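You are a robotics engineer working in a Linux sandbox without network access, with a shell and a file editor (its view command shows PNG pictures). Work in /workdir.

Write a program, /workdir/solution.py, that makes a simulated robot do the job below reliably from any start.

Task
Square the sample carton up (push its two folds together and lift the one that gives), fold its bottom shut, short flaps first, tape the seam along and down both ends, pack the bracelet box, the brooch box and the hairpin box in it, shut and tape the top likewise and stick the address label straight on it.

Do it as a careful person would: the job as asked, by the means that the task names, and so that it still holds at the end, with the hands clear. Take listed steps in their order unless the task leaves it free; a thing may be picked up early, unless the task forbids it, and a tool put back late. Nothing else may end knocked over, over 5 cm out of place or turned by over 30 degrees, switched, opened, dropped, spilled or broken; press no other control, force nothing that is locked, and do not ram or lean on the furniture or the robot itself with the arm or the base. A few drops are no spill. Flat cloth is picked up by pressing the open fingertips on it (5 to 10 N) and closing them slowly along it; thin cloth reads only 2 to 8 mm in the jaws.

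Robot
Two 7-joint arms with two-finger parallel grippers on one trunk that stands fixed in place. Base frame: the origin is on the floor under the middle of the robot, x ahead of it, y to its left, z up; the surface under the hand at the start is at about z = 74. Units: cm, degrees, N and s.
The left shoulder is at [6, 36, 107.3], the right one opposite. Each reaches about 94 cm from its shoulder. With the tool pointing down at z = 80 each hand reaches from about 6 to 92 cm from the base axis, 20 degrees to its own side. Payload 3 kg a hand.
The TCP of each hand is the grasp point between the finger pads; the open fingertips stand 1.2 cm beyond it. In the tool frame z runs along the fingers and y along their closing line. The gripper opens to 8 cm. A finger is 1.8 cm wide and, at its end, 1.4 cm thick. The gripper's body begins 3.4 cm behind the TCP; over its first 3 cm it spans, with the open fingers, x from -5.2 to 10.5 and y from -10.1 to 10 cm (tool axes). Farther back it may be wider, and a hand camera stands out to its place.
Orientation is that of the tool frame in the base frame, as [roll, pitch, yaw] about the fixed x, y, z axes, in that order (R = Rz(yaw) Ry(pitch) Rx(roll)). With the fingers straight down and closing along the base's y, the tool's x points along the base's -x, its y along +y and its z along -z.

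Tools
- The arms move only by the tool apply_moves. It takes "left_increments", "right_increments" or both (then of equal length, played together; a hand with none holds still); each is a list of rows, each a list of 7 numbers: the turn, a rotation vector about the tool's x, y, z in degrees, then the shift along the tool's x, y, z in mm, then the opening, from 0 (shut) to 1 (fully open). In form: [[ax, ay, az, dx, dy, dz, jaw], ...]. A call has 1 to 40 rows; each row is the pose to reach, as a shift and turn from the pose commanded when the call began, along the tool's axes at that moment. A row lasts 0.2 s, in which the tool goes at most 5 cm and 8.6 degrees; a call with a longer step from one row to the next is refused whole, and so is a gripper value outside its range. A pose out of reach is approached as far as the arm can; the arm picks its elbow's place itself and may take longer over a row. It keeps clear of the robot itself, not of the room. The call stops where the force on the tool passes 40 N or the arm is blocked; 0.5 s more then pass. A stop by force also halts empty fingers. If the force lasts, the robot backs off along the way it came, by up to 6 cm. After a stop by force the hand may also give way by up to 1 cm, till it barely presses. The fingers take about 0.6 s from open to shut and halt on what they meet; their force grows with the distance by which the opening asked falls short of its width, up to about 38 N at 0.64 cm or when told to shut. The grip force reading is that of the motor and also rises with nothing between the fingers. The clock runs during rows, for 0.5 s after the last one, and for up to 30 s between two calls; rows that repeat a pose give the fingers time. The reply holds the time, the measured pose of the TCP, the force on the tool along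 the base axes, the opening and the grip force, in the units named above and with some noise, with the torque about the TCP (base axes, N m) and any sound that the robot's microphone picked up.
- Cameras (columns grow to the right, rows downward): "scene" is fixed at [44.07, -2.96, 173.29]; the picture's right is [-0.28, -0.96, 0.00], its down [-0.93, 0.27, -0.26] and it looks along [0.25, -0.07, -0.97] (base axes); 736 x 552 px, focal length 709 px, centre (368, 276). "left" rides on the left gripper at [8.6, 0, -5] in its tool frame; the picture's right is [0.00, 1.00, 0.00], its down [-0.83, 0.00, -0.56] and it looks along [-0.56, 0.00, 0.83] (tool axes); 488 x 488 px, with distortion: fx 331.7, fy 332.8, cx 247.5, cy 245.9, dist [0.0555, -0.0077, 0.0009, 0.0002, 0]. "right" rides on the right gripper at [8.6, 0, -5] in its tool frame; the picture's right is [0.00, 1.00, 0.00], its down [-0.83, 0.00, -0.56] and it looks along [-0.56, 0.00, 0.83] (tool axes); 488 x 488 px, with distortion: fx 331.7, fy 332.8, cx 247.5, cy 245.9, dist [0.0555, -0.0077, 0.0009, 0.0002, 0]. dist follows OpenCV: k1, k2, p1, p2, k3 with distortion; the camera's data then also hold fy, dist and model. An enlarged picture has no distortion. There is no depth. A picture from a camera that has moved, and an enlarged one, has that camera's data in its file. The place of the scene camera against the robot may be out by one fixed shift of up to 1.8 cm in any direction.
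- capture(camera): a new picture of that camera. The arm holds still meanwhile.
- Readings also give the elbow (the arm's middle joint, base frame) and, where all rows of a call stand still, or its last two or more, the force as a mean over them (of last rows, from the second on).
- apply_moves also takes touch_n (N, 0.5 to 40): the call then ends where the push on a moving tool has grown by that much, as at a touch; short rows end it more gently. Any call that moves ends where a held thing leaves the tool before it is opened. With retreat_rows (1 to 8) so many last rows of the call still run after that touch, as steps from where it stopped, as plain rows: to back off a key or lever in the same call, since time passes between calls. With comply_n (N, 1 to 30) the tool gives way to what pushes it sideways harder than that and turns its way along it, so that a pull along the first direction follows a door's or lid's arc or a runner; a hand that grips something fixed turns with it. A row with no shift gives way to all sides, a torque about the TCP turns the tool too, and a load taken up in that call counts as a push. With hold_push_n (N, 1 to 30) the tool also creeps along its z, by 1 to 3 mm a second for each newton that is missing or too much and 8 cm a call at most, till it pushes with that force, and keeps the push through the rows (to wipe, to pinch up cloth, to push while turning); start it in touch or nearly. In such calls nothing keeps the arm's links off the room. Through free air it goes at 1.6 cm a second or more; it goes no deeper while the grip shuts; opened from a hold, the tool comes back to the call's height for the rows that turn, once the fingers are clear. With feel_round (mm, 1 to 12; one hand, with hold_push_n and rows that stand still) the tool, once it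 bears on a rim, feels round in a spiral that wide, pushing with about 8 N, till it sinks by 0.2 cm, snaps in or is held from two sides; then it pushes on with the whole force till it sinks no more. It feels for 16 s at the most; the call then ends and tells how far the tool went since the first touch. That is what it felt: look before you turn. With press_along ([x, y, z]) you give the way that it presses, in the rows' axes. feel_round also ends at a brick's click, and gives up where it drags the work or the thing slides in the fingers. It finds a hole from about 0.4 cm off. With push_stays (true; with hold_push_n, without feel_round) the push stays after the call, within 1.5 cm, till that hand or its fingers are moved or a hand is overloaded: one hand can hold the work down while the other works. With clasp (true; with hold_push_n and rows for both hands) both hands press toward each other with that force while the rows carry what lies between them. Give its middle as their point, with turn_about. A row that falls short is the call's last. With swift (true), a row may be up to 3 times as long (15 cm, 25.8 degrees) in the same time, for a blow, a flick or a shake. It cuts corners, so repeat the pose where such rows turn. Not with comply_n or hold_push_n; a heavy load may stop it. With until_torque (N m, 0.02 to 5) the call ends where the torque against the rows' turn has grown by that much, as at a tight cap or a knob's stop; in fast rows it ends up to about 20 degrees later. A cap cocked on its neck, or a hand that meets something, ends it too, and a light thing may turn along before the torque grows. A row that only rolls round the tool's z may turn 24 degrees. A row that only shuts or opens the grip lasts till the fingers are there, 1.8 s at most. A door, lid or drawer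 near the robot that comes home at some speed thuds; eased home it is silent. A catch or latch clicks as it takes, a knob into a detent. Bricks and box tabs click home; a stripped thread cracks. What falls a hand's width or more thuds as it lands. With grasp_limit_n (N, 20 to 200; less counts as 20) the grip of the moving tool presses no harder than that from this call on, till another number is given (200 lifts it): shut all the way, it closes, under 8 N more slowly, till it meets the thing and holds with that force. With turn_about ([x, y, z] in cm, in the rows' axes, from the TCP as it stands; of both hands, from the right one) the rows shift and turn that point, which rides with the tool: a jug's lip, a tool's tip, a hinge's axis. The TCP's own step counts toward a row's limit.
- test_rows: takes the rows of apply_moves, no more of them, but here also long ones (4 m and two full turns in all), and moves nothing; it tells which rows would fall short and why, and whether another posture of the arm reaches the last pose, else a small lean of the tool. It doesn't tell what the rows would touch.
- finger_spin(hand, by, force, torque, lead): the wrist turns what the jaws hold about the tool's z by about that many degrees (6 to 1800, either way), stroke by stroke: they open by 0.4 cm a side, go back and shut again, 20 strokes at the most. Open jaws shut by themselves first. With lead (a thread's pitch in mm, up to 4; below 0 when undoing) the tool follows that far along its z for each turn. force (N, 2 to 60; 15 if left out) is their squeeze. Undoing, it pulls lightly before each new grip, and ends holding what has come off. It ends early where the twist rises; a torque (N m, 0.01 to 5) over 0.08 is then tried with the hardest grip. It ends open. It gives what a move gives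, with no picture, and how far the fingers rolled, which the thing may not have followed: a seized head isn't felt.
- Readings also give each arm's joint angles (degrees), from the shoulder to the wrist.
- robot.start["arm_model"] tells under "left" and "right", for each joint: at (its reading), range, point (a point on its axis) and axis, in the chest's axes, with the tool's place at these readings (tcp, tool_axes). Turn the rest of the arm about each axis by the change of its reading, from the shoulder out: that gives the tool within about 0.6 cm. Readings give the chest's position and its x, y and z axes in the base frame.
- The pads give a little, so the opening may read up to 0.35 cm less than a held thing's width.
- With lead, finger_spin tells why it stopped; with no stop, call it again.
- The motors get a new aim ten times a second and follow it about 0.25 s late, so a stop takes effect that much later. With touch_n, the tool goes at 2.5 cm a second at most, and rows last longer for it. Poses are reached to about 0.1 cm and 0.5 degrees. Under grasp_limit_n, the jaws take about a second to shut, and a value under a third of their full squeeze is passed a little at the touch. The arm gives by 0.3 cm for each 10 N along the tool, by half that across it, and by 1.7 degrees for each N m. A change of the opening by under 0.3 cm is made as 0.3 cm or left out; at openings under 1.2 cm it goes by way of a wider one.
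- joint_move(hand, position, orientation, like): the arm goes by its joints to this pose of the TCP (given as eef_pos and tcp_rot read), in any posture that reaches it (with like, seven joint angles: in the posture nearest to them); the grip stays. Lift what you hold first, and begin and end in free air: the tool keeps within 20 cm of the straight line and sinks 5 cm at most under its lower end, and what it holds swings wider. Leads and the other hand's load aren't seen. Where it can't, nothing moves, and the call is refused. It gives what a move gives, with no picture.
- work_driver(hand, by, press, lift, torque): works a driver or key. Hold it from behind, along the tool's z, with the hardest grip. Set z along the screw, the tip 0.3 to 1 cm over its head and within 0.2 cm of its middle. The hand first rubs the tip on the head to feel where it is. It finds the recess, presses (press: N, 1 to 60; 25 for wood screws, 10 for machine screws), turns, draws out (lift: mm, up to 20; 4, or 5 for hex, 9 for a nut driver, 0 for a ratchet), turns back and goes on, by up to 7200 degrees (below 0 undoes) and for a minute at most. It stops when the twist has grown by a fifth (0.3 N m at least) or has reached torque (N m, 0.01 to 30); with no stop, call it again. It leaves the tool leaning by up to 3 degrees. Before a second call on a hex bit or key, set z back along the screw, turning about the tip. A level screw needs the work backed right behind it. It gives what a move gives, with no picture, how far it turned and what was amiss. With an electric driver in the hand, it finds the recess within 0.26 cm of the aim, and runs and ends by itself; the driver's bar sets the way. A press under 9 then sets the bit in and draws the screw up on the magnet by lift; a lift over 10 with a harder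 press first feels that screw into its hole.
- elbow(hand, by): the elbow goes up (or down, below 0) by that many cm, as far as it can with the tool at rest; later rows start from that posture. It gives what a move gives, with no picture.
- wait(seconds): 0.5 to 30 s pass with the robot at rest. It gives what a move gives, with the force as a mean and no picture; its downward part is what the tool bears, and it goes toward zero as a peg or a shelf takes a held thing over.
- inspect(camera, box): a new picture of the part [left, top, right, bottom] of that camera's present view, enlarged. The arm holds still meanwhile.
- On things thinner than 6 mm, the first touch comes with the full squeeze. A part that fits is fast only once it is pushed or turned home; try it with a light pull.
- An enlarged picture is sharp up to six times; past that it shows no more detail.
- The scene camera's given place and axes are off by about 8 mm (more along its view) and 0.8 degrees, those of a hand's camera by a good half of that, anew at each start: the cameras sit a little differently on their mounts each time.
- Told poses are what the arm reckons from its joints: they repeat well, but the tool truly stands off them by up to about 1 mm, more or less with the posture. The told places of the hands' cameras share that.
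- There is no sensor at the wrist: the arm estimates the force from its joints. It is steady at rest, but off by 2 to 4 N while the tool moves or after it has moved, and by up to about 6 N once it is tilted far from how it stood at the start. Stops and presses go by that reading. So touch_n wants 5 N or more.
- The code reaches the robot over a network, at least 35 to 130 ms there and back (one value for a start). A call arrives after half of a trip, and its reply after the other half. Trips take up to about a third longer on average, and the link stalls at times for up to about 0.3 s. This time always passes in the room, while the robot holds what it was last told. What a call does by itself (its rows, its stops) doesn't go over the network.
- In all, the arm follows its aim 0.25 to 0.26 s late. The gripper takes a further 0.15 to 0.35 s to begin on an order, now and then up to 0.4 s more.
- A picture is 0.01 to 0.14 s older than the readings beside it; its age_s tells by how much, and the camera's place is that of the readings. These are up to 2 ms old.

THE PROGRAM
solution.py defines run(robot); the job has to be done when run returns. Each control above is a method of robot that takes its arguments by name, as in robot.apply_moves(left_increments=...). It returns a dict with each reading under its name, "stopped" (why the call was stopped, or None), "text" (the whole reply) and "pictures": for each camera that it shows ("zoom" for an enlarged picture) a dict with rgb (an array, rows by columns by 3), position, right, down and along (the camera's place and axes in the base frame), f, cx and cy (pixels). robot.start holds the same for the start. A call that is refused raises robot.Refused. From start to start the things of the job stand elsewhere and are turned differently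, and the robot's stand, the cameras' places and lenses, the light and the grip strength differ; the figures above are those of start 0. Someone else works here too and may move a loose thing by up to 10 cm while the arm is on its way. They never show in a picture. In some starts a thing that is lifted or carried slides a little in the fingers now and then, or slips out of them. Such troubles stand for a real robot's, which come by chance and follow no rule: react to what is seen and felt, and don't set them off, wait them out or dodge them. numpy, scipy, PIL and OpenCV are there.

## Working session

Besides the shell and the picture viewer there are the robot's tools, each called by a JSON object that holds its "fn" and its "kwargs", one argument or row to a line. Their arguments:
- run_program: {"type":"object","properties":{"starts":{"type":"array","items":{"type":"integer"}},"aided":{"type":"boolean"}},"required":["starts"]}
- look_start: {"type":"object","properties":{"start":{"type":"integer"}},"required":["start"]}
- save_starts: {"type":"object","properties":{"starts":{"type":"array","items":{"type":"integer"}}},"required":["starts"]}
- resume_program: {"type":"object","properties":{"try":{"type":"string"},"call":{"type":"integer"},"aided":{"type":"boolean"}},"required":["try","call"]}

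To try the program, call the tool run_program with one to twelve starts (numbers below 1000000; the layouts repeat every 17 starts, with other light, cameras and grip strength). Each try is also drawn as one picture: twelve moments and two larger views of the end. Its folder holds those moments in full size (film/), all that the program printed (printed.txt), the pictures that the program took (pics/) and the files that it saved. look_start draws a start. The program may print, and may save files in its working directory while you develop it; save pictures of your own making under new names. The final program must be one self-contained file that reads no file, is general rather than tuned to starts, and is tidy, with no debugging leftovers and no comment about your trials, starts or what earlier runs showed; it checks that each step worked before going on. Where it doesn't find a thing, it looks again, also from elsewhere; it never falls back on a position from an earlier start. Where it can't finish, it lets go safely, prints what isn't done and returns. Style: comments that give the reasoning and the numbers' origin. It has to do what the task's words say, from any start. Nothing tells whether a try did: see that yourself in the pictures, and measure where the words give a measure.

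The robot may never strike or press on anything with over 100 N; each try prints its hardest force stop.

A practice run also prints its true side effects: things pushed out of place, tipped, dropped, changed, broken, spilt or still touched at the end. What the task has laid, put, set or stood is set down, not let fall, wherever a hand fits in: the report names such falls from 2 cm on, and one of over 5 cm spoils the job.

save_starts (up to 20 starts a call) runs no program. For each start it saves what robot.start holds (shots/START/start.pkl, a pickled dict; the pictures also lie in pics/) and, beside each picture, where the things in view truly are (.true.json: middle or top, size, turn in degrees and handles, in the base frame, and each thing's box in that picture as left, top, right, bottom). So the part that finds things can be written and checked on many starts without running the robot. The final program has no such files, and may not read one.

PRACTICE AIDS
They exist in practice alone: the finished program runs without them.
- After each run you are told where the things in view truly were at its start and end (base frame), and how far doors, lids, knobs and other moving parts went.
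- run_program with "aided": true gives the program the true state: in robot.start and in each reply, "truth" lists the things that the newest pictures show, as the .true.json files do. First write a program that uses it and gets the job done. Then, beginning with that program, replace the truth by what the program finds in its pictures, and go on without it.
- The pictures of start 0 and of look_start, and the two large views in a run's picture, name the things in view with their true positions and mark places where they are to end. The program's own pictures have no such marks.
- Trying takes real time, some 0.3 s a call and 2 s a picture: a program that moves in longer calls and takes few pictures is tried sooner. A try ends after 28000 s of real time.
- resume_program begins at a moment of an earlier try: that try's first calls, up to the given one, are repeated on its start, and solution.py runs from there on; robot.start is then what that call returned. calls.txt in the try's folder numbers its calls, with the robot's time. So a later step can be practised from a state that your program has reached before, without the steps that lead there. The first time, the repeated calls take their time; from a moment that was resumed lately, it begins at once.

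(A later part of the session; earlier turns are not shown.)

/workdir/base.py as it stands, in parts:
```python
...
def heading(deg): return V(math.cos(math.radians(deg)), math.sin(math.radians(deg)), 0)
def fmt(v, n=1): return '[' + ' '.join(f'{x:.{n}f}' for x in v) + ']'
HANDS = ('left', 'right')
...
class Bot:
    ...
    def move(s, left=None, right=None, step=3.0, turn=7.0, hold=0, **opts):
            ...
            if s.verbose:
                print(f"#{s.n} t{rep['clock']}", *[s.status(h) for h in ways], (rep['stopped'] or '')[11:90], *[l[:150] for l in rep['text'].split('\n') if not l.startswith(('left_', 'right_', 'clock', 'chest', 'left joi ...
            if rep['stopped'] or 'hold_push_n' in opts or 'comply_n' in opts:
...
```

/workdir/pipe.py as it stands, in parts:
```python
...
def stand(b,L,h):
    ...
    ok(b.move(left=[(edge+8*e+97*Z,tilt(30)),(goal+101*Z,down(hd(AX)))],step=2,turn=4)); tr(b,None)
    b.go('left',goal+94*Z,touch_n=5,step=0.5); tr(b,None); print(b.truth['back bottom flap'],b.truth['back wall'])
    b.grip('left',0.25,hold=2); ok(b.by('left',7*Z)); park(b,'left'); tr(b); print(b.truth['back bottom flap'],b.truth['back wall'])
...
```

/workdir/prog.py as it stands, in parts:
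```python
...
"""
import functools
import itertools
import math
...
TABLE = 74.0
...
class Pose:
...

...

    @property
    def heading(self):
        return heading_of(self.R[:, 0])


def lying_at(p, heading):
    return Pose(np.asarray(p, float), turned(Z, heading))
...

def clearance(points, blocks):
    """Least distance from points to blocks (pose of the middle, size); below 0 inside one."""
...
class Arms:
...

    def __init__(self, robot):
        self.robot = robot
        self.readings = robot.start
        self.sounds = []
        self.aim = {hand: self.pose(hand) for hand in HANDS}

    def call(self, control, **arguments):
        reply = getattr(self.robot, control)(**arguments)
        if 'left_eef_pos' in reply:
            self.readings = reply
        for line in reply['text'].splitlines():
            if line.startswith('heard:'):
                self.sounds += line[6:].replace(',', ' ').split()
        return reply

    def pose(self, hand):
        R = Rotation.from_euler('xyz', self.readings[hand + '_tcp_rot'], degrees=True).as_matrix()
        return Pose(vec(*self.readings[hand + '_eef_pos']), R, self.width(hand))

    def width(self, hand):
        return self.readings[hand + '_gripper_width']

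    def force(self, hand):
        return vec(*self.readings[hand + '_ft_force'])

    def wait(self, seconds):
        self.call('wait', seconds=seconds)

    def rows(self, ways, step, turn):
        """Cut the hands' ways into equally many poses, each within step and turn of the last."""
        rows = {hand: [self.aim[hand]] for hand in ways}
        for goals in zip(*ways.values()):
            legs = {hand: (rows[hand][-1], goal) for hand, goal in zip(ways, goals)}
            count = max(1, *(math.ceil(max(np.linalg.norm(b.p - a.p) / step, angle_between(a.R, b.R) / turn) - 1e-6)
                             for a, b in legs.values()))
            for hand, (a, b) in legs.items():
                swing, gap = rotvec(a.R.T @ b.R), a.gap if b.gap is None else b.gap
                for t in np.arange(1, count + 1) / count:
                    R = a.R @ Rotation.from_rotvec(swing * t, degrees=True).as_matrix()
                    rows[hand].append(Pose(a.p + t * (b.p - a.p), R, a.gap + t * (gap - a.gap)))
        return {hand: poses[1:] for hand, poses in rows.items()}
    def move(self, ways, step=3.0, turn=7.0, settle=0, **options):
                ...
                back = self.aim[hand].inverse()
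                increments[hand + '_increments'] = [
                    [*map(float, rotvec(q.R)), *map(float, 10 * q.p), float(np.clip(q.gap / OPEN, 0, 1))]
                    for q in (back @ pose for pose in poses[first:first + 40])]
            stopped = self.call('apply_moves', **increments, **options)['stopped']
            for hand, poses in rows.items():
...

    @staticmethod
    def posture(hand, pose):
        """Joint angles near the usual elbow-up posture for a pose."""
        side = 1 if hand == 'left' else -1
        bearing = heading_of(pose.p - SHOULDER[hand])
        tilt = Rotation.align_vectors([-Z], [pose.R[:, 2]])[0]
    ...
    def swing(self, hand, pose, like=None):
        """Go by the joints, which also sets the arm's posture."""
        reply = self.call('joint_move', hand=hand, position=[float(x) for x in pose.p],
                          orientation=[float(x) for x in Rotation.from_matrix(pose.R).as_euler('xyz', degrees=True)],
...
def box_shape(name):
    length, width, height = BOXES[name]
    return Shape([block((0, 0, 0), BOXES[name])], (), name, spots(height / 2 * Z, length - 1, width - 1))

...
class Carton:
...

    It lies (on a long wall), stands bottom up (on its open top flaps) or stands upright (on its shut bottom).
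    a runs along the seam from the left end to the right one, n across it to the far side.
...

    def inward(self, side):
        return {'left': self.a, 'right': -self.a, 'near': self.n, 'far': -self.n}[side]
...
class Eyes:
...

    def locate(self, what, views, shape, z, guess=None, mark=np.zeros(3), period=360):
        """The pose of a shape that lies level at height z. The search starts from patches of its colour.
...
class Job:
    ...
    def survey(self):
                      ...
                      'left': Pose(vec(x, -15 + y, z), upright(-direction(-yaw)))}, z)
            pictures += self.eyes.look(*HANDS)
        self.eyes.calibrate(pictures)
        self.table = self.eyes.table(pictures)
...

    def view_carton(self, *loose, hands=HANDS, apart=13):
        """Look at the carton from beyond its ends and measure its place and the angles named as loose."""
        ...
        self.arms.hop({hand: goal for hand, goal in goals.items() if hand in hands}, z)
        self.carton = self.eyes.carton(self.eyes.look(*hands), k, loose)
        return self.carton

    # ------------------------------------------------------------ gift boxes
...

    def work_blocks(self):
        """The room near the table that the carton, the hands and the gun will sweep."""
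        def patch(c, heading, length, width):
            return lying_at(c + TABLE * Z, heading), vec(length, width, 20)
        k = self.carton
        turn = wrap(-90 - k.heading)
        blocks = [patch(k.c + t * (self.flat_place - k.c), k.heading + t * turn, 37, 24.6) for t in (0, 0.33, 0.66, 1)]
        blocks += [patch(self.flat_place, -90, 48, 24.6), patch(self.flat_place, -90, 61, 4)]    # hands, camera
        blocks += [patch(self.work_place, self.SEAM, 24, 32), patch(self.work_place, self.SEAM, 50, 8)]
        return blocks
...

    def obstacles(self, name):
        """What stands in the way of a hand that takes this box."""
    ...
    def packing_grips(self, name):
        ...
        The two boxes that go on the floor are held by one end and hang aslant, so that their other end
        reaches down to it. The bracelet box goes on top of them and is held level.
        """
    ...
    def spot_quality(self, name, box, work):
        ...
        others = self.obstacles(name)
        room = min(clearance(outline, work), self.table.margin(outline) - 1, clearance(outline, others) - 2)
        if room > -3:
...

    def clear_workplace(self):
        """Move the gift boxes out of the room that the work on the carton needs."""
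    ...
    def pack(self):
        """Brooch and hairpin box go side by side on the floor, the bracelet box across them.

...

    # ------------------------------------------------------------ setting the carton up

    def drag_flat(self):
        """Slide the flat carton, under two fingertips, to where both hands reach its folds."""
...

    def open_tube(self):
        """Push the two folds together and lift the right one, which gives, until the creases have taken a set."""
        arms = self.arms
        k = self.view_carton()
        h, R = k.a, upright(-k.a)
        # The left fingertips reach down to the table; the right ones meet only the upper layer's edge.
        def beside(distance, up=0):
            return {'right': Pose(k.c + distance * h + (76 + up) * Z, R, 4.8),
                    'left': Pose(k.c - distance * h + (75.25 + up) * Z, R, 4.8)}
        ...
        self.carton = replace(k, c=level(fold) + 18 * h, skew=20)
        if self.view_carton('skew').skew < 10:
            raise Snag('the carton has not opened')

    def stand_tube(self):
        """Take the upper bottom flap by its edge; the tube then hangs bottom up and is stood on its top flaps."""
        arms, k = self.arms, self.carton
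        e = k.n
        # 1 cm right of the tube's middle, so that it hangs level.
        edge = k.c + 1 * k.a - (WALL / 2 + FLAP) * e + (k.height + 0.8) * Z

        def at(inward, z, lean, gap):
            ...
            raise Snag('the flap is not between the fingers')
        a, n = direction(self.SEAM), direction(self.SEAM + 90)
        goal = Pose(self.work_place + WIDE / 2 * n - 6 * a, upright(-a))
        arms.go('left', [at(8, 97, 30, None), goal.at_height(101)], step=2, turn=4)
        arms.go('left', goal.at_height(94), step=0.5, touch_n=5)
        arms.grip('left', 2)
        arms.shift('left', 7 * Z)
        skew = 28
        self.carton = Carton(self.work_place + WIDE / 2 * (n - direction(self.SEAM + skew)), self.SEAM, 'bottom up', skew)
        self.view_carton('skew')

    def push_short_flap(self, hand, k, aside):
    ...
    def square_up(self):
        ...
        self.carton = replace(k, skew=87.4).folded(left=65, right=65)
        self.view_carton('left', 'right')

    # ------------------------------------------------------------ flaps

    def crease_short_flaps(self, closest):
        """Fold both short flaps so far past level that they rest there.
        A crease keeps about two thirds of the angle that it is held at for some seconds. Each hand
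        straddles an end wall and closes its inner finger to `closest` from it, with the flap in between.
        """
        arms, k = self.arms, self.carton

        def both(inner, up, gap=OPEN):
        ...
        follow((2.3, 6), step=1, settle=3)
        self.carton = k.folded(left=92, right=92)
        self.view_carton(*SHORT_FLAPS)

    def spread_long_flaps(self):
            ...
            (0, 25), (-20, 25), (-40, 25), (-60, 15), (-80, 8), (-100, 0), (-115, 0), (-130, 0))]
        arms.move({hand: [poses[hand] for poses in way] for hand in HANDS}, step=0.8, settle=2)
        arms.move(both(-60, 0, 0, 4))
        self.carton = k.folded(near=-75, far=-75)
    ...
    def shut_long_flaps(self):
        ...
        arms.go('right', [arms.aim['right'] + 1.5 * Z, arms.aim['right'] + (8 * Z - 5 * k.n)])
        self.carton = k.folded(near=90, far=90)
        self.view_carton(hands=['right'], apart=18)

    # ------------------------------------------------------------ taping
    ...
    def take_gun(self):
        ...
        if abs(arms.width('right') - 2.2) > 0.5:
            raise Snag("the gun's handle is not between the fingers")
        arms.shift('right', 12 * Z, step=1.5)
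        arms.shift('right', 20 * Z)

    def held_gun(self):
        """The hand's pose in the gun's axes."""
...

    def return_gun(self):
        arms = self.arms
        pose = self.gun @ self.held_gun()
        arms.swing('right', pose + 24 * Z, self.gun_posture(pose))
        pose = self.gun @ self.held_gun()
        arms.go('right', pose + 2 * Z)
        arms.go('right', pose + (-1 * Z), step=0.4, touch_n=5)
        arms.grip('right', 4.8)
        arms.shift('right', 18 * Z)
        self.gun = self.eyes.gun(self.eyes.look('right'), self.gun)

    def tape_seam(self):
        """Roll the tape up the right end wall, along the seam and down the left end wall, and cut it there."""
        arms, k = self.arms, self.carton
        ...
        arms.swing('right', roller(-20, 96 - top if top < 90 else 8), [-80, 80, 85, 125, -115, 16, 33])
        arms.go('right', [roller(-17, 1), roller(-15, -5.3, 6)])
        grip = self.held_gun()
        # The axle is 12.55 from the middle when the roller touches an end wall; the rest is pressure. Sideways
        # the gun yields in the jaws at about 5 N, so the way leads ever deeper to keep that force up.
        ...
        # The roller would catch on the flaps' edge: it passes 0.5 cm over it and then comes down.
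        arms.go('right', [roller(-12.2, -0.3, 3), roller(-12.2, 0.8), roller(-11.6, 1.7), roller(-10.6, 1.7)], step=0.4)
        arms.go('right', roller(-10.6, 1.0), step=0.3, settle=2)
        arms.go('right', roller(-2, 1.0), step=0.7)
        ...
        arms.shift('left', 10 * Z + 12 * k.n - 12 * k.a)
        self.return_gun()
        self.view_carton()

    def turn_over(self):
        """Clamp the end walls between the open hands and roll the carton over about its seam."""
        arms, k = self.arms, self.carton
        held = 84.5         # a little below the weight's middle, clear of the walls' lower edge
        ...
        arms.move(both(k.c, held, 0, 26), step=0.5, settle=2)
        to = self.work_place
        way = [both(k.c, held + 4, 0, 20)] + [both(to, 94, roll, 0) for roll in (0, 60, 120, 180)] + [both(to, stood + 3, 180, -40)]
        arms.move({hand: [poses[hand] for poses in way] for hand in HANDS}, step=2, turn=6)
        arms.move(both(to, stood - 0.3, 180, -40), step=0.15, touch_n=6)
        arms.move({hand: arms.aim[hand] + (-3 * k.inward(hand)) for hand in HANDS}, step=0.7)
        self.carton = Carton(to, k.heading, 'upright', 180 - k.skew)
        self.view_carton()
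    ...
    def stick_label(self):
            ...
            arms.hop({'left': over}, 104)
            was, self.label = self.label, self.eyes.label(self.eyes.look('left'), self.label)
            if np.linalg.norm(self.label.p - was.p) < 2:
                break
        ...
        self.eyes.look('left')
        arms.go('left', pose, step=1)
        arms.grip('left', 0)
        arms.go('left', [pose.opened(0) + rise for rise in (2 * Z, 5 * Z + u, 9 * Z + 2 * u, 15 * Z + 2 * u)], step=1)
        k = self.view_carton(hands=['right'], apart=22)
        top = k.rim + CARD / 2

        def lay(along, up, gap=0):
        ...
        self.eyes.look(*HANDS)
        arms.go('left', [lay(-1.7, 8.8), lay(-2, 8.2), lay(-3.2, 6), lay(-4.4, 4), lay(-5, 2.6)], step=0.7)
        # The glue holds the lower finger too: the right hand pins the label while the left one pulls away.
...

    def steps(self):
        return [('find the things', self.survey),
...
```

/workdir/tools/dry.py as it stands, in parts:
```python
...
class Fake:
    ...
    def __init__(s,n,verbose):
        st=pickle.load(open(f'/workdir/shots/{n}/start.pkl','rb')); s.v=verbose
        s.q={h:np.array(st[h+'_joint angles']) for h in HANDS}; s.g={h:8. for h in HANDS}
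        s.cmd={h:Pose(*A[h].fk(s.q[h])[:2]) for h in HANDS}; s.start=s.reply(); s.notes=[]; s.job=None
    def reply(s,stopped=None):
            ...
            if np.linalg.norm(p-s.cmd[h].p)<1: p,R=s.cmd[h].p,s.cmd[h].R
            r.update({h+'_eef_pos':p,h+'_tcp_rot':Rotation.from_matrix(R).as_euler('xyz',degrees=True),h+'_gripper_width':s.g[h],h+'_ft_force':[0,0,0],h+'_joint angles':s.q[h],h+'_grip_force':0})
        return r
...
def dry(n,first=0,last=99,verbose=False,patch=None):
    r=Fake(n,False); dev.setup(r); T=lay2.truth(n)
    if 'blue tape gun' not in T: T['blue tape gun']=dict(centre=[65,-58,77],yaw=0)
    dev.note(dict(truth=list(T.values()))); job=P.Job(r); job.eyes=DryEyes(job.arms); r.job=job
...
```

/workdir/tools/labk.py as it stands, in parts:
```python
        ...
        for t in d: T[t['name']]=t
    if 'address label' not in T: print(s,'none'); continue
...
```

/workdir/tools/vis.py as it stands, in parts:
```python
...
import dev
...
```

```bash
cd /workdir && cp -r src view/src_074 && python3 - <<'EOF'
p='/workdir/src/b_things.py'
s=open(p).read()
s=s.replace('''    length, width, height = BOXES[name]
    return Shape([block((0, 0, 0), BOXES[name])], (), name,''','''    """A box shows its lid, which ends half a centimetre over the table."""
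    length, width, height = BOXES[name]
    return Shape([block((0, 0, 0.2), (length, width, height - 0.6))], (), name,''')
open(p,'w').write(s)

p='/workdir/src/c_eyes.py'
s=open(p).read()
s=s[:s.index('    def locate(self')]+'''    def accept(self, what, found, edges, colour=-1.0):
        if found.edges < edges or found.colour < colour:
            raise Snag(f'{what} is not to be seen')
        return found.values

    def locate(self, what, views, shape, z, guess=None, mark=0 * X, period=360, least=(0.28, 0.4)):
        """The pose of a shape that lies level at height z. The search starts from patches of its colour.

        `mark` is the middle of the largest such patch in the shape's axes. Where a thing really lies, it has
        about 1.5 times the `least` shares of edges and colour; elsewhere the edges come to 0.1.
        """
        plan, share = self.shares(views, shape.colour, z + shape.spots[0, 2])
        share *= self.margin(plan.points) > -7      # things hide parts of the table
        density = ndimage.gaussian_filter(share, 5) - ndimage.gaussian_filter(share, 16)    # no wide areas
        starts = []
        if guess:
            starts.append((*guess.place(mark)[:2], guess.heading))
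            density *= np.linalg.norm(plan.points[..., :2] - starts[0][:2], axis=2) < 18
        for _ in range(1 if guess else 4):
            seed = plan.points.reshape(-1, 3)[density.argmax()]
            density *= np.linalg.norm(plan.points - seed, axis=2) > 12
            starts += [(*seed[:2], heading) for heading in range(0, period, 30)]

        def pose_of(values):
            return lying_at((*values[:2], z), values[2]) @ lying_at(-level(mark), 0)
        pose = pose_of(self.accept(what, fit(views, lambda values: shape.at(pose_of(values)), starts, (4, 4, 18)), *least))
        return lying_at(pose.p, guess.heading + wrap(pose.heading - guess.heading, period)) if guess else pose

    def box(self, name, views, guess=None, floor=TABLE):
        return self.locate(f'the {name} box', views, box_shape(name), floor + BOXES[name][2] / 2, guess, period=180)

    def gun(self, views, guess=None):
        return self.locate('the tape gun', views, GUN, TABLE + GUN_MIDDLE, guess, ROLL, least=(0.4, 0.4))

    def label(self, views, guess=None):
        return self.locate('the label', views, FED_LABEL, TABLE + FEEDER[2], guess, 2 * X, least=(0.35, 0.4))

    def stuck_label(self, views, guess):
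        return self.locate('the label on the carton', views, BARE_LABEL, guess.p[2], guess, period=180)

    def lying_carton(self, views, skew):
        k = Carton(0 * X, 0, skew=skew)
        pose = self.locate('the carton', views, k.shape().at(lying_at(-TABLE * Z, 0)), TABLE, mark=7.5 * X, least=(0.2, 0.05))
        return replace(k, c=level(pose.p), heading=pose.heading)

    def carton(self, views, guess, loose=()):
        """Measure the carton's place, and then each loose angle together with the place."""
        k = guess
        for name in (None, *loose):
            def carton_of(values):
                moved = replace(k, c=vec(*values[:2], 0), heading=values[2])
                return moved if not name else replace(moved, skew=values[3]) if name == 'skew' else moved.folded(**{name: values[3]})
            place = (*k.c[:2], k.heading)
            if name:
                angle, slack = (k.skew, 2) if name == 'skew' else (k.flaps[name], 0.3)
                starts = [(*place, max(2, angle + off) if name == 'skew' else angle + off) for off in (-30, -15, 0, 15, 30)]
                found = fit(views, lambda values: carton_of(values).shape(), starts, (slack, slack, 2 * slack, 9))
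            else:
                found = fit(views, lambda values: carton_of(values).shape(), [place], (11, 11, 15))
            k = carton_of(found.values)
        # Many of the carton's edges are flat joints that hardly show: a true fit comes to 0.25 to 0.45.
        self.accept('the carton', found, 0.17)
        return k

    @staticmethod
    def support(views, shape):
        """The share of a shape's edges that the views bear out."""
        overlay = Overlay(views, lambda values: shape, np.zeros(1), 0.08)
        return overlay.scores(np.zeros((1, 1)))[0, 0] / overlay.length

    @staticmethod
    def tape_gaps(views, k):
        """Where tape is lacking, judged in each hand's view of its own half of the carton.

        Tape is less blue than the card beside it by 0.3 in the shade and by 1.1 on the top.
        """
        gaps = []
        for view in views:
            out = -k.inward(view.hand)
            top = k.c + (k.rim + CARD / 2) * Z
            for part, line in (('on the seam', [top + s * out for s in (1, 5, 9)]),
                               (f'on the {view.hand} end', [top + 11.36 * out - z * Z for z in (1.5, 2.5, 3.5)])):
                middle, beside = (np.median(view.read(view.shades, view.project(
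                    np.array(line)[:, None] + across[:, None] * direction(k.heading + k.skew)))[..., 2], axis=1)
                    for across in (np.linspace(-1.5, 1.5, 9), np.r_[-6:-3.5:5j, 3.5:6:5j]))
                if (middle - beside).max() > -0.17:
                    gaps.append(part)
        return gaps

    def held_gun(self, views):
        """The hand's pose in the axes of the gun that it holds. The jaws leave it free only in their plane."""
        return Pose(vec(3.47, 0, 0.05), tool(X, 27, X))
'''
open(p,'w').write(s)

p='/workdir/src/d_job.py'
s=open(p).read()
def between(a,b): return s[s.index(a):s.index(b)]
def sub(a,b):
    global s
    assert s.count(a)==1,(s.count(a),a)
    s=s.replace(a,b)
sub(between('    def __init__(self, robot):','    def view_carton'),'''    def __init__(self, robot):
        self.arms = Arms(robot)
        self.eyes = Eyes(self.arms)
        self.troubles = Snag, robot.Refused
        self.carton = self.gun = self.gun_home = self.label = None
        self.next_carton = None     # what the step in hand is about to make of the carton
        self.boxes = {}             # those on the table
        self.packed = []
        self.creased, self.taped = set(), set()     # the carton's stages in which that has been done
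        self.labelled = False
        self.put_down = None        # how to be rid of what a hand holds
        self.flat_place = self.work_place = None

    # ------------------------------------------------------------ looking round

    def look_round(self, setbacks):
        """Three views from each hand; after each setback from somewhat different places."""
        arms, views = self.arms, []
        shift, turn = ((0, 0), (4, 25), (-4, -20))[setbacks % 3]
        arms.rise(110, *HANDS)
        for x, y, z, yaw in ((48, 34, 114, 0), (60, 42, 110, 90), (66, 26, 108, 155)):
            # Mirrored about y = -15, the middle of the things' usual spread.
            arms.hop({'right': Pose(vec(x + shift, -15 - y, z), upright(-direction(yaw + turn)), OPEN),
                      'left': Pose(vec(x + shift, -15 + y, z), upright(-direction(-yaw - turn)), OPEN)}, z)
            views += self.eyes.look(*HANDS)
        return views

    def take_stock(self, setbacks):
        """Find all the things afresh."""
        eyes, views = self.eyes, self.look_round(setbacks)
        if eyes.table_edges is None:
            eyes.calibrate(views)
            eyes.find_table(views)
        self.gun = eyes.gun(views)
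        self.gun_home = self.gun_home or self.gun
        self.label = eyes.label(views)
        self.find_carton(views)
        self.boxes = {name: eyes.box(name, views) for name in BOXES if name not in self.packed}
        # The flat carton and the right hand beside it need 25.5 cm from the gun; farther right than
        # y = -26 the left hand would not reach. The standing carton keeps 8 cm to the left of that.
        y = max(self.gun.place(GUN.strokes()[0])[:, 1].max() + 25.5, -26)
        self.flat_place, self.work_place = vec(57, y, 0), vec(55, np.clip(y + 8, -15, -10), 0)

    def find_carton(self, views):
        """Of the states that the carton may be in, take the one that fits best."""
        eyes, found = self.eyes, []
        searches = [functools.partial(eyes.carton, views, k, k.loose) for k in (self.carton, self.next_carton) if k]
        if not self.taped:
            searches += [functools.partial(eyes.lying_carton, views, skew) for skew in (2, 20)[:1 + len(searches)]]
        for search in searches:
            with contextlib.suppress(Snag):
                found.append(search())
        if not found:
            raise Snag('the carton is not to be seen')
        self.carton, self.next_carton = max(found, key=lambda k: eyes.support(views, k.shape())), None

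''')
sub('''        self.carton = self.eyes.carton(self.eyes.look(*hands), k, loose)
        return self.carton
''','''        views = self.eyes.look(*hands)
        self.carton, self.next_carton = self.eyes.carton(views, k, loose), None
        return views
''')
sub(between('    def work_blocks','    @staticmethod\n    def box_outline'),'''    def work_blocks(self):
        """The room near the table that the carton, the hands and the gun will sweep."""
        blocks = [patch(self.work_place, self.SEAM, 24, 32), patch(self.work_place, self.SEAM, 50, 8)]
        if self.carton.stage == 'lying':
            blocks += [patch(pose.p, pose.heading, 37, 24.6) for pose in self.drag_way()]
            blocks += [patch(self.flat_place, -90, 48, 24.6), patch(self.flat_place, -90, 61, 4)]    # hands, camera
        return blocks

''')
sub(between('    @staticmethod\n    def box_outline','    def obstacles'),'''    @staticmethod
    def box_outline(name, box):
        return box.place(spots(0 * X, *BOXES[name][:2], 5))

''')
sub("self.table.margin(outline) - 1","self.eyes.margin(outline).min() - 1")
sub(between('    def clear_workplace','    # ------------------------------------------------------------ setting the carton up'),'''    def boxes_in_the_way(self):
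        work = self.work_blocks()
        return [name for name, box in self.boxes.items() if self.spot_quality(name, box, work) < 0.5]

    def clear_workplace(self):
        """Move the gift boxes out of the room that the work on the carton needs."""
        work = self.work_blocks()
        for name in sorted(self.boxes_in_the_way(), key=lambda name: -self.boxes[name].p[1]):
            z = TABLE + BOXES[name][2] / 2
            places = [lying_at((x, y, z), heading) for x in range(40, 82, 2) for y in range(0, 44, 2)
                      for heading in (90, 45, 0, -45)]
            # Up to 2 cm of room count; beyond that, spots far out on the left leave most for the next box.
            self.carry_box(name, max(places, key=lambda s: min(self.spot_quality(name, s, work), 2) + 0.02 * s.p[1]))

    def slide(self, hand, way, z):
        """Press the fingertips on something whose top is at about height z and draw it along the table."""
        arms = self.arms
        arms.go(hand, [way[0] + 5 * Z, way[0] + 0.8 * Z])
        if not arms.go(hand, way[0].at_height(z + TIP - 0.8), step=0.12, touch_n=6):
            raise Snag('there is nothing under the fingertips')
        arms.shift(hand, -0.25 * Z)      # 8 N, at the arm's 0.3 cm per 10 N
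        arms.go(hand, [pose.at_height(arms.aim[hand].p[2]) for pose in way[1:]], step=1, turn=2)
        arms.shift(hand, 5 * Z)

    def free_box(self, name, choose):
        """Slide a box by its lid away from what leaves the hand no room to grasp it."""
        box, blocks, top = self.boxes[name], self.obstacles(name), TABLE + BOXES[name][2]
        near = blocks + [(pose + 1 * Z, size) for pose, size in self.carton.shape().blocks]

        def merit(shift):
            outlines = np.vstack([self.box_outline(name, box + t * shift) for t in (0.5, 1)])
            return min(choose(box + shift)[0], 1.5, 2 + 3 * clearance(outlines, near), self.eyes.margin(outlines).min())
        shift = max((d * direction(heading) for d in (4, 7, 10) for heading in range(0, 360, 30)), key=merit)
        hand, pose = max(((hand, Pose(level(box.p) + (top + TIP) * Z, tool(direction(yaw), lean, direction(yaw)), 0.6))
                          for hand in HANDS for lean in (0, 15) for yaw in range(0, 360, 20)),
                         key=lambda option: min(2, *(self.room_for(option[0], option[1] + d, blocks) for d in (0, shift))))
        self.arms.hop({hand: pose + 8 * Z}, max(102, self.carton.height + 14))
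        self.slide(hand, [pose, pose + shift], top)
        self.boxes[name] = box + shift

    def take_box(self, name, choose):
        """Look at a box from above, grasp it as `choose` says (room to spare, hand, grip) and lift it a little."""
        arms = self.arms
        for attempt in range(5):
            if choose(self.boxes[name])[0] < 0.4 and attempt < 2:
                self.free_box(name, choose)
            _, hand, grip = choose(self.boxes[name])
            pose = self.boxes[name] @ grip
            high = max(102, self.carton.height + 14)
            if np.linalg.norm(level(arms.aim[hand].p - pose.p)) > 12 or angle_between(arms.aim[hand].R, pose.R) > 30:
                if np.linalg.norm(level(arms.aim[OTHER[hand]].p - pose.p)) < 30:
                    arms.park(OTHER[hand])
                arms.hop({hand: pose.at_height(high)}, high)
            arms.go(hand, pose + 11 * Z, settle=2)
            was, self.boxes[name] = self.boxes[name], self.eyes.box(name, self.eyes.look(hand), self.boxes[name])
            if np.linalg.norm(self.boxes[name].p - was.p) > 1 or angle_between(self.boxes[name].R, was.R) > 10:
                continue
            pose = self.boxes[name] @ grip
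            arms.go(hand, pose + 3.5 * Z)
            if not arms.go(hand, pose, step=0.4, touch_n=8):
                arms.grip(hand, 0, grasp_limit_n=20)
                if abs(arms.width(hand) - BOXES[name][1]) < 0.6:
                    self.put_down = functools.partial(self.set_box, hand, self.boxes[name] @ grip)
                    arms.shift(hand, 5 * Z, step=1)
                    return hand, grip
                arms.grip(hand, grip.gap)
            arms.shift(hand, 11 * Z)
        raise Snag(f'could not grasp the {name} box')

    def set_box(self, hand, pose):
        arms = self.arms
        arms.hop({hand: pose.opened(0) + 3 * Z}, max(97, self.carton.height + 14))
        arms.go(hand, pose.opened(0) + (-0.3 * Z), step=0.25, touch_n=6)
        self.put_down = None
        arms.grip(hand, pose.gap)
        arms.go(hand, pose + 11 * Z, settle=2)

    def carry_box(self, name, spot):
        blocks = self.obstacles(name)
        places = [spot, spot @ lying_at((0, 0, 0), 180)]

        def room_at(hand, grip, box):
            return min(self.room_for(hand, box @ grip, blocks), 1.5)

        def choose(box):
            options = [(min(room_at(hand, grip, box), max(room_at(hand, grip, s) for s in places)), hand, grip)
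                       for hand in HANDS for grip in self.parking_grips(name)]
            return max(options, key=lambda option: option[0])
        hand, grip = self.take_box(name, choose)
        spot = max(places, key=lambda s: room_at(hand, grip, s) - 1e-3 * angle_between(s.R, self.boxes[name].R))
        self.set_box(hand, spot @ grip)
        self.boxes[name] = self.eyes.box(name, self.eyes.look(hand), spot)
        self.arms.park(hand)

    def pack(self):
        """Brooch and hairpin box go side by side on the floor, the bracelet box across them.

        So all stay about 1 cm clear of the short flaps, which swing down past level when they are creased.
        """
        arms = self.arms
        # The TCP's place along a and n, its height, and the camera's heading from a.
        places = {'brooch': (1.9, -2.0, 80.8, 194), 'hairpin': (-2.9, 2.4, 80.8, 10), 'bracelet': (0, 1.25, 81.0, -90)}
        name = next(name for name in places if name not in self.packed)
        along, across, z, turn = places[name]

        def choose(box):
            return max(((self.room_for('left', box @ grip, self.obstacles(name)), 'left', grip)
                        for grip in self.packing_grips(name)), key=lambda option: option[0])

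        def goal():
            k = self.carton
            return Pose(k.c + along * k.a + across * k.n + z * Z, upright(direction(k.heading + turn)))
        self.view_carton(hands=['right'], apart=24)
        self.take_box(name, choose)
        arms.hop({'left': goal().at_height(101)}, 104)
        self.carton = self.eyes.carton(self.eyes.look(*HANDS), self.carton)
        arms.go('left', [goal().at_height(101), goal() + 4 * Z], step=2)
        if arms.go('left', goal(), step=0.4, touch_n=8) and arms.pose('left').p[2] > z + 1.5:
            raise Snag(f'the {name} box does not go into the carton')
        self.put_down = None
        arms.grip('left', BOXES[name][1] + 0.5)
        arms.go('left', goal().at_height(100), settle=2)
        self.check_packed(name, self.eyes.look('left'))

    def check_packed(self, name, views):
        k = self.carton
        plan, share = self.eyes.shares(views, name, TABLE + 5)
        inside = (np.abs((plan.points - k.c) @ np.column_stack([k.a, k.n])) < (LONG / 2, WIDE / 2)).all(axis=2)
        # A lid has 40 square cm; a third of that must show.
        if share[inside].sum() * plan.step ** 2 / (1 if len(views) == 1 else 1) < 13:
            raise Snag(f'the {name} box is not in the carton')
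        self.packed.append(name)
        self.boxes.pop(name, None)

''')
sub(between('    def drag_flat','    def open_tube'),'''    def drag_way(self):
        """Poses of the flat carton on a way to its place that passes gun and feeder.

        The leaflet stands somewhere beyond x = 80, so no corner swings out farther than that or than it lies now.
        """
        k = self.carton
        start, change = vec(*k.c[:2], k.heading), vec(*(self.flat_place - k.c)[:2], wrap(-90 - k.heading))
        things = np.vstack([self.gun.place(GUN.strokes()[0]), self.label.place(FED_LABEL.strokes()[0])])
        corners = spots(0 * X, 37, 24.6, 2)

        def way(via):
            shares = np.vstack([np.linspace((0, 0, 0), via, 5), np.linspace(via, (1, 1, 1), 5)[1:]])
            return [lying_at((x, y, 0), heading) for x, y, heading in start + shares * change]

        def merit(via):
            poses = way(via)
            reach = [pose.place(corners)[:, 0].max() for pose in poses]
            room = min(clearance(things, [patch(pose.p, pose.heading, 37, 24.6) for pose in poses]),
                       max(reach[0] + 1, 80) - max(reach), 1.5)
            return room - 0.1 * np.linalg.norm(np.subtract(via, 0.5))
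        return way(max(itertools.product((0, 0.5, 1, 1.2), (0, 0.5, 1), (0, 0.5, 1)), key=merit))

    def drag_flat(self):
        """Slide the flat carton, under two fingertips, to where both hands reach its folds."""
        arms = self.arms
        arms.park('left')
        for attempt in range(7):
            k = self.carton
            arms.hop({'right': Pose(k.c - 6 * X + 104 * Z, upright(-X), OPEN)}, 104)
            k = self.carton = self.eyes.carton(self.eyes.look('right'), k)
            if self.lies_in_place(1.5, 4) or self.boxes_in_the_way():
                return
            # The wrist takes 70 degrees in one go, half of them to either side.
            way = [pose for pose in self.drag_way() if abs(wrap(pose.heading - k.heading)) < 71]
            turn = wrap(way[-1].heading - k.heading)
            touch = Pose(3 * X + (k.height + TIP) * Z, upright(-direction(-turn / 2 - k.heading)))
            self.slide('right', [pose @ touch for pose in way], TABLE + 1.2)
            self.carton = replace(k, c=way[-1].p, heading=way[-1].heading)
        raise Snag('the flat carton does not follow the fingers')

    def lies_in_place(self, distance, angle):
        return np.linalg.norm(self.carton.c - self.flat_place) < distance and abs(wrap(self.carton.heading + 90)) < angle

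''')
sub('''        k = self.view_carton()
        h, R''','''        self.view_carton()
        if not self.lies_in_place(2.5, 7):
            return
        k = self.carton
        h, R''')
sub('''        if self.view_carton('skew').skew < 10:''','''        self.view_carton('skew')
        if self.carton.skew < 10:''')
sub('''        a, n = direction(self.SEAM), direction(self.SEAM + 90)
        goal = Pose(self.work_place + WIDE / 2 * n - 6 * a, upright(-a))
''','''        a, n, skew = direction(self.SEAM), direction(self.SEAM + 90), 28
        goal = Pose(self.work_place + WIDE / 2 * n - 6 * a, upright(-a))
        standing = Carton(self.work_place + WIDE / 2 * (n - direction(self.SEAM + skew)), self.SEAM, 'bottom up', skew)
        self.next_carton, self.put_down = standing, functools.partial(self.lower, 'left')
''')
sub('''        arms.go('left', goal.at_height(94), step=0.5, touch_n=5)
        arms.grip('left', 2)
        arms.shift('left', 7 * Z)
        skew = 28
        self.carton = Carton(self.work_place + WIDE / 2 * (n - direction(self.SEAM + skew)), self.SEAM, 'bottom up', skew)
        self.view_carton('skew')
''','''        self.lower('left')
        arms.grip('left', 2)
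        arms.shift('left', 7 * Z)
        self.carton = standing
        self.view_carton('skew')

    def lower(self, *hands):
        """Bring the held carton straight down until it stands."""
        arms, self.put_down = self.arms, None
        drop = min(arms.aim[hand].p[2] for hand in hands) - TABLE - 4
        arms.move({hand: arms.aim[hand] + (-drop * Z) for hand in hands}, step=0.3, touch_n=6)
''')
sub('''        self.view_carton('left', 'right')
''','''        self.view_carton(*SHORT_FLAPS)
''')
sub("    def crease_short_flaps(self, closest):","    def crease_short_flaps(self):")
sub("closes its inner finger to `closest` from it, with the flap in between.\n        \"\"\"\n        arms, k = self.arms, self.carton\n",
    "closes its inner finger on it, with the flap in between. The top flaps\n        come from farther back and lack the walls' friction, so they are pressed closer.\n        \"\"\"\n        arms, k = self.arms, self.carton\n        closest = 1.3 if k.stage == 'bottom up' else 1.0\n")
sub('''        self.carton = k.folded(left=92, right=92)
        self.view_carton(*SHORT_FLAPS)
''','''        self.carton = k.folded(left=100, right=100)
        self.view_carton(*SHORT_FLAPS)
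        if min(self.carton.flaps[side] for side in SHORT_FLAPS) < 86:
            raise Snag('a short flap has sprung back')
        self.creased.add(k.stage)
''')
sub('''        arms.move({hand: [poses[hand] for poses in way] for hand in HANDS}, step=0.8, settle=2)
        arms.move({hand: pose + (-0.45''','''        # A short flap that stands too high would jam them, and would then have to be creased again.
        self.creased.discard(k.stage)
        arms.move({hand: [poses[hand] for poses in way] for hand in HANDS}, step=0.8, settle=2)
        self.creased.add(k.stage)
        self.carton = k.folded(near=40, far=40)
        arms.move({hand: pose + (-0.45''')
sub('''        self.carton = k.folded(near=90, far=90)
        self.view_carton(hands=['right'], apart=18)
''','''        self.carton, self.next_carton = k.folded(near=90, far=90), self.carton
        self.view_carton(hands=['right'], apart=18)
''')
sub('''            raise Snag("the gun's handle is not between the fingers")
''','''            raise Snag("the gun's handle is not between the fingers")
        self.put_down = self.return_gun
''')
sub(between('    def held_gun(self)','    def tape_seam'),'''    def return_gun(self):
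        arms = self.arms
        pose = self.gun_home @ self.eyes.held_gun(self.eyes.look('right'))
        arms.rise(104, 'right')
        arms.swing('right', pose + 24 * Z, self.gun_posture(pose))
        arms.go('right', pose + 2 * Z)
        arms.go('right', pose + (-1 * Z), step=0.3, touch_n=5)
        self.put_down = None
        arms.grip('right', 4.8)
        arms.go('right', pose.opened(4.8) + 18 * Z, settle=2)
        self.gun = self.eyes.gun(self.eyes.look('right'), self.gun_home)

''')
sub('''        arms, k = self.arms, self.carton
        top = k.rim + 0.2
        self.take_gun()
        grip = self.held_gun()
''','''        self.shut_long_flaps()
        arms, k = self.arms, self.carton
        top = k.rim + 0.2
        self.next_carton = k.folded(near=40, far=40)
        self.take_gun()
        grip = self.eyes.held_gun(self.eyes.look('right'))
''')
sub('''        arms.go('right', [roller(-17, 1), roller(-15, -5.3, 6)])
        grip = self.held_gun()
''','''        arms.go('right', roller(-17, 4), settle=3)
        grip = self.eyes.held_gun(self.eyes.look(*HANDS))
        arms.go('right', [roller(-17, 1), roller(-15, -5.3, 6)])
''')
sub('''roller(-11.6, 1.7), roller(-10.6, 1.7)], step=0.4)
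        arms.go('right', roller(-10.6, 1.0), step=0.3, settle=2)''','''roller(-11.6, 1.8), roller(-10.6, 1.8)], step=0.4)
        arms.go('right', roller(-10.6, 1.0), step=0.3, settle=2)''')
sub('''        self.return_gun()
        self.view_carton()
''','''        self.return_gun()
        gaps = self.eyes.tape_gaps(self.view_carton(), self.carton)
        if gaps:
            raise Snag('there is no tape ' + ' or '.join(gaps))
        self.taped.add(k.stage)
''')
sub('''        to = self.work_place
''','''        to = self.work_place
        turned_over = Carton(to, k.heading, 'upright', 180 - k.skew)
        self.next_carton, self.put_down = turned_over, functools.partial(self.lower, *HANDS)
''')
sub('''        arms.move(both(to, stood - 0.3, 180, -40), step=0.15, touch_n=6)
''','''        arms.move(both(to, stood - 0.3, 180, -40), step=0.15, touch_n=6)
        self.put_down = None
''')
sub("self.carton = Carton(to, k.heading, 'upright', 180 - k.skew)","self.carton = turned_over")
sub('''        self.eyes.look('left')
        arms.go('left', pose, step=1)''','''        arms.go('left', pose, step=1)''')
sub('''        k = self.view_carton(hands=['right'], apart=22)
''','''        self.view_carton(hands=['right'], apart=22)
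        k = self.carton
''')
sub('''        self.eyes.look(*HANDS)
        arms.go('left', [lay(-1.7, 8.8)''','''        arms.go('left', [lay(-1.7, 8.8)''')
sub(between('''        self.view_carton()
        self.eyes.stuck_label''','    def steps')+s[s.index('    def steps'):],'''        self.eyes.stuck_label(self.view_carton(), lying_at(k.c + WIDE / 4 * k.n + top * Z, k.heading))
        self.labelled = True

    # ------------------------------------------------------------ all of it

    def next_step(self):
        """What the state of the things calls for."""
        k = self.carton
        if k.stage != 'upright' and self.boxes_in_the_way():
            return self.clear_workplace
        if k.stage == 'lying':
            return self.drag_flat if not self.lies_in_place(2.5, 7) else self.open_tube if k.skew < 10 else self.stand_tube
        if k.stage in self.taped:
            return self.turn_over if k.stage == 'bottom up' else None if self.labelled else self.stick_label
        if k.skew < 80:
            return self.square_up
        if k.stage == 'upright' and self.boxes:
            return self.spread_long_flaps if max(k.flaps[side] for side in LONG_FLAPS) > -50 else self.pack
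        return self.tape_seam if k.stage in self.creased else self.crease_short_flaps

    def let_go(self):
        """Set down what is held, open the jaws, and draw the hands back and up."""
        arms = self.arms
        put_down, self.put_down = self.put_down, None
        if put_down and not arms.dropped:
            with contextlib.suppress(*self.troubles):
                put_down()
        arms.dropped = False
        for hand in HANDS:
            with contextlib.suppress(*self.troubles):
                arms.grip(hand, min(OPEN, arms.width(hand) + 2), grasp_limit_n=200)
                if arms.aim[hand].p[2] < 104:
                    arms.shift(hand, -4 * arms.aim[hand].R[:, 2], step=1)
                    arms.rise(108, hand)

    def left_undone(self):
        parts = {'shutting and taping the bottom': 'bottom up' in self.taped,
                 **{f'packing the {name} box': name in self.packed for name in BOXES},
                 'shutting and taping the top': 'upright' in self.taped, 'sticking the label on': self.labelled}
        return [part for part, done in parts.items() if not done]

    def do(self, step):
        step()

    def work(self):
        """Work through the steps; after a setback let go, look round and go on from what is seen."""
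        for setbacks in range(10):
            try:
                self.take_stock(setbacks)
                for _ in range(30):
                    step = self.next_step()
                    if not step:
                        return
                    self.do(step)
            except self.troubles as trouble:
                print('Setback:', trouble)
                self.let_go()


def run(robot):
    job = Job(robot)
    job.work()
    with contextlib.suppress(*job.troubles):
        job.arms.park(*HANDS)
    undone = job.left_undone()
    print('Not done: ' + ', '.join(undone) + '.' if undone else 'The carton is packed, taped and labelled.')
''')
open(p,'w').write(s)

p='/workdir/src/a_base.py'
s=open(p).read()
sub("import functools\n","import contextlib\nimport functools\n")
sub("        self.sounds = []\n","        self.sounds = []\n        self.dropped = False        # whether a held thing has left the fingers\n")
sub('''            self.readings = reply
''','''            self.readings = reply
        self.dropped |= 'left the tool' in (reply.get('stopped') or '')
''')
sub('''def clearance(''','''def patch(middle, heading, length, width):
    """A block over a rectangle of the table."""
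    return lying_at(level(middle) + TABLE * Z, heading), vec(length, width, 20)


def clearance(''')
open(p,'w').write(s)
p='/workdir/src/b_things.py'
s=open(p).read()
sub('''    def inward(self''','''    @property
    def loose(self):
        """The angles that a step may have changed."""
        return ('skew',) * (self.skew < 92) + (SHORT_FLAPS + LONG_FLAPS) * (self.skew > 80)

    def inward(self''')
open(p,'w').write(s)
EOF
cat > dev.py <<'EOF'
"""dev driver: logging, comparison with truth, dumps, resume"""
import sys, pickle, os, traceback, time, builtins
sys.path.insert(0,'/workdir')
src=''.join(open(f'/workdir/src/{f}').read() for f in sorted(os.listdir('/workdir/src')) if f.endswith('.py'))
if not os.path.exists('/workdir/prog.py') or open('/workdir/prog.py').read()!=src: open('/workdir/prog.py','w').write(src)
import prog as P
from prog import *
np.set_printoptions(precision=2, suppress=True, linewidth=150)
class D: live=False; n=0; truth={}; seen={}; step=''; last=None
def log(*a):
    if D.live:
        with open('log.txt','a') as f: builtins.print(*a, file=f)
def fmt(v,n=1): return '['+' '.join(f'{x:.{n}f}' for x in v)+']'
WATCH=('blue tape gun','label feeder','bracelet box','brooch box','hairpin box','sample carton')
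def note(rep):
    for t in rep.get('truth') or []:
        k=t['name'].replace('sample carton ',''); old=D.truth.get(k)
        if k in WATCH and old and np.linalg.norm(np.subtract(t['centre'],old['centre']))>1.5: log(f"#  moved {k} {fmt(old['centre'])} y{old['yaw']:.0f} (#{D.seen[k]}) -> {fmt(t['centre'])} y{t['yaw']:.0f} t{t['tilt']}")
        D.truth[k]=t; D.seen[k]=D.n
_call=P.Arms.call
def call(self,control,**kw):
    D.n+=1
    try: rep=_call(self,control,**kw)
    except self.robot.Refused as e: log(f'#{D.n} REFUSED {control}',e); D.n-=1; raise
    if control in ('apply_moves','joint_move','wait'):
        hs=[h for h in HANDS if h+'_increments' in kw or kw.get('hand')==h] or HANDS
        o=''
        for h in hs:
            o+=f" {h[0].upper()}{fmt(self.pose(h).p)} F{fmt(self.force(h),0)} w{self.width(h):.1f}"+(f"/{rep[h+'_grip_force']:.0f}" if rep[h+'_grip_force']>3 else '')
            q=np.array(rep[h+'_joint angles']); lo=np.array([-164,-99,-164,6,-164,-33,-209]); hi=np.array([164,99,164,174,164,179,119])
            if control=='joint_move' or np.minimum(q-lo,hi-q).min()<8: o+=' q'+fmt(q,0)
        extra=[l[:170] for l in rep['text'].split('\n') if not l.startswith(('left_','right_','clock','chest','left joints','right joints','stop','truth'))]
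        log(f"#{D.n} {control[0]}{o}",(rep['stopped'] or '')[8:110],*extra)
    note(rep)
    return rep
P.Arms.call=call
def fresh(k): return D.seen.get(k,-9)>=D.n-3
def tpose(t,off=0): return lying_at(t['centre'],t['yaw']+off)
def true_box(name,guess=None): return tpose(D.truth[name+' box'],90)
def true_gun():
    p=tpose(D.truth['blue tape gun'])@lying_at((-9.3,-1.7,0),0); p.p[2]=TABLE+GUN_MIDDLE; return p
def true_held(tl):
    t=D.truth['blue tape gun']; h,c=tl.inverse().place([t['handles'][0],t['centre']]); u=unit((c-h)*(1,0,1)); v=-Y
    return Pose((h+c-9.3*u)/2*(1,0,1),np.column_stack([u,v,np.cross(u,v)])).inverse()
def true_label(): return tpose(D.truth['address label'],90)
def true_carton(g):
    t=D.truth['sample carton']; a=direction(t['yaw']); n=np.cross(Z,a)
    sk=[(D.seen[k],v(D.truth[k]['now'])) for k,v in (('left wall',lambda x:x),('right wall',lambda x:x),('back wall',lambda x:180-x)) if k in D.truth]
    sk=max(sk)[1] if sk else 2
    c=level(t['centre'])
    if g.stage=='lying': return replace(g,c=c+7.5*cosd(sk)*a,heading=t['yaw'],skew=sk)
    w='bottom' if g.stage=='bottom up' else 'top'
    names=dict(left='left',right='right',near='front',far='back') if w=='bottom' else dict(left='left',right='right',near='back',far='front')
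    fl={s:(D.truth[f'{k} {w} flap']['now'] if fresh(f'{k} {w} flap') else g.flaps[s]) for s,k in names.items()}
    if w=='bottom': c=c+7.5*direction(t['yaw']+sk)+0.18*n
    else: sk=180-sk; c=c-7.5*direction(t['yaw']+sk)-0.18*n
    return replace(g,c=c,heading=t['yaw'],skew=sk,flaps=fl)
def show(k): return f"{k.stage[:3]} {fmt(k.c[:2])} h{k.heading:.1f} sk{k.skew:.0f} "+' '.join(f'{s[0]}{v:.0f}' for s,v in k.flaps.items() if k.stage!='lying')
def dump(kind,views,**kw):
    if not D.live: return
    ps=[]
    for v in views:
        d=dict(v.data); d['png']=cv2.imencode('.png',d.pop('rgb'))[1]; d.pop('truth',None); ps.append(d)
    os.makedirs('looks',exist_ok=True)
    pickle.dump(dict(kind=kind,step=D.step,pictures=ps,truth={k:v for k,v in D.truth.items() if fresh(k)},**kw),open(f'looks/{D.n:04d}_{kind}.pkl','wb'))
_vi=P.View.__init__
def vi(self,picture,hand,tl,cam): _vi(self,picture,hand,tl,cam); self.data={**picture,'hand':hand,'tool':(tl.p,tl.R,tl.gap)}
P.View.__init__=vi
_acc=P.Eyes.accept
def acc(self,what,found,*a): D.last=found; return _acc(self,what,found,*a)
P.Eyes.accept=acc
def tell(what,p,truth,key,period=360,more=''):
    o=f'e{D.last.edges:.2f} c{D.last.colour:.2f}'; bad=False
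    try:
        t=truth(); t=lying_at(t.c,t.heading) if isinstance(t,Carton) else t
        d=(t.R.T@(p.p-t.p))[:2]; a=wrap(p.heading-t.heading,period); bad=fresh(key) and (np.abs(d).max()>0.6 or abs(a)>2.5)
        o=f"err{fmt(d)} {a:.1f} "+o+('' if fresh(key) else ' stale')+(f" tilt{D.truth[key]['tilt']}" if D.truth[key]['tilt'] not in(0,90,180) else '')
    except KeyError: pass
    log('!!' if bad else '  ',what,o,more)
def guarded(f):
    def g(self,*a,**k):
        try: return f(self,*a,**k)
        except Snag as e: log('!! unseen',e,f'e{D.last.edges:.2f} c{D.last.colour:.2f} #{D.n}' if D.last else ''); raise
    return g
def T(f):
    try: return f()
    except KeyError: return None
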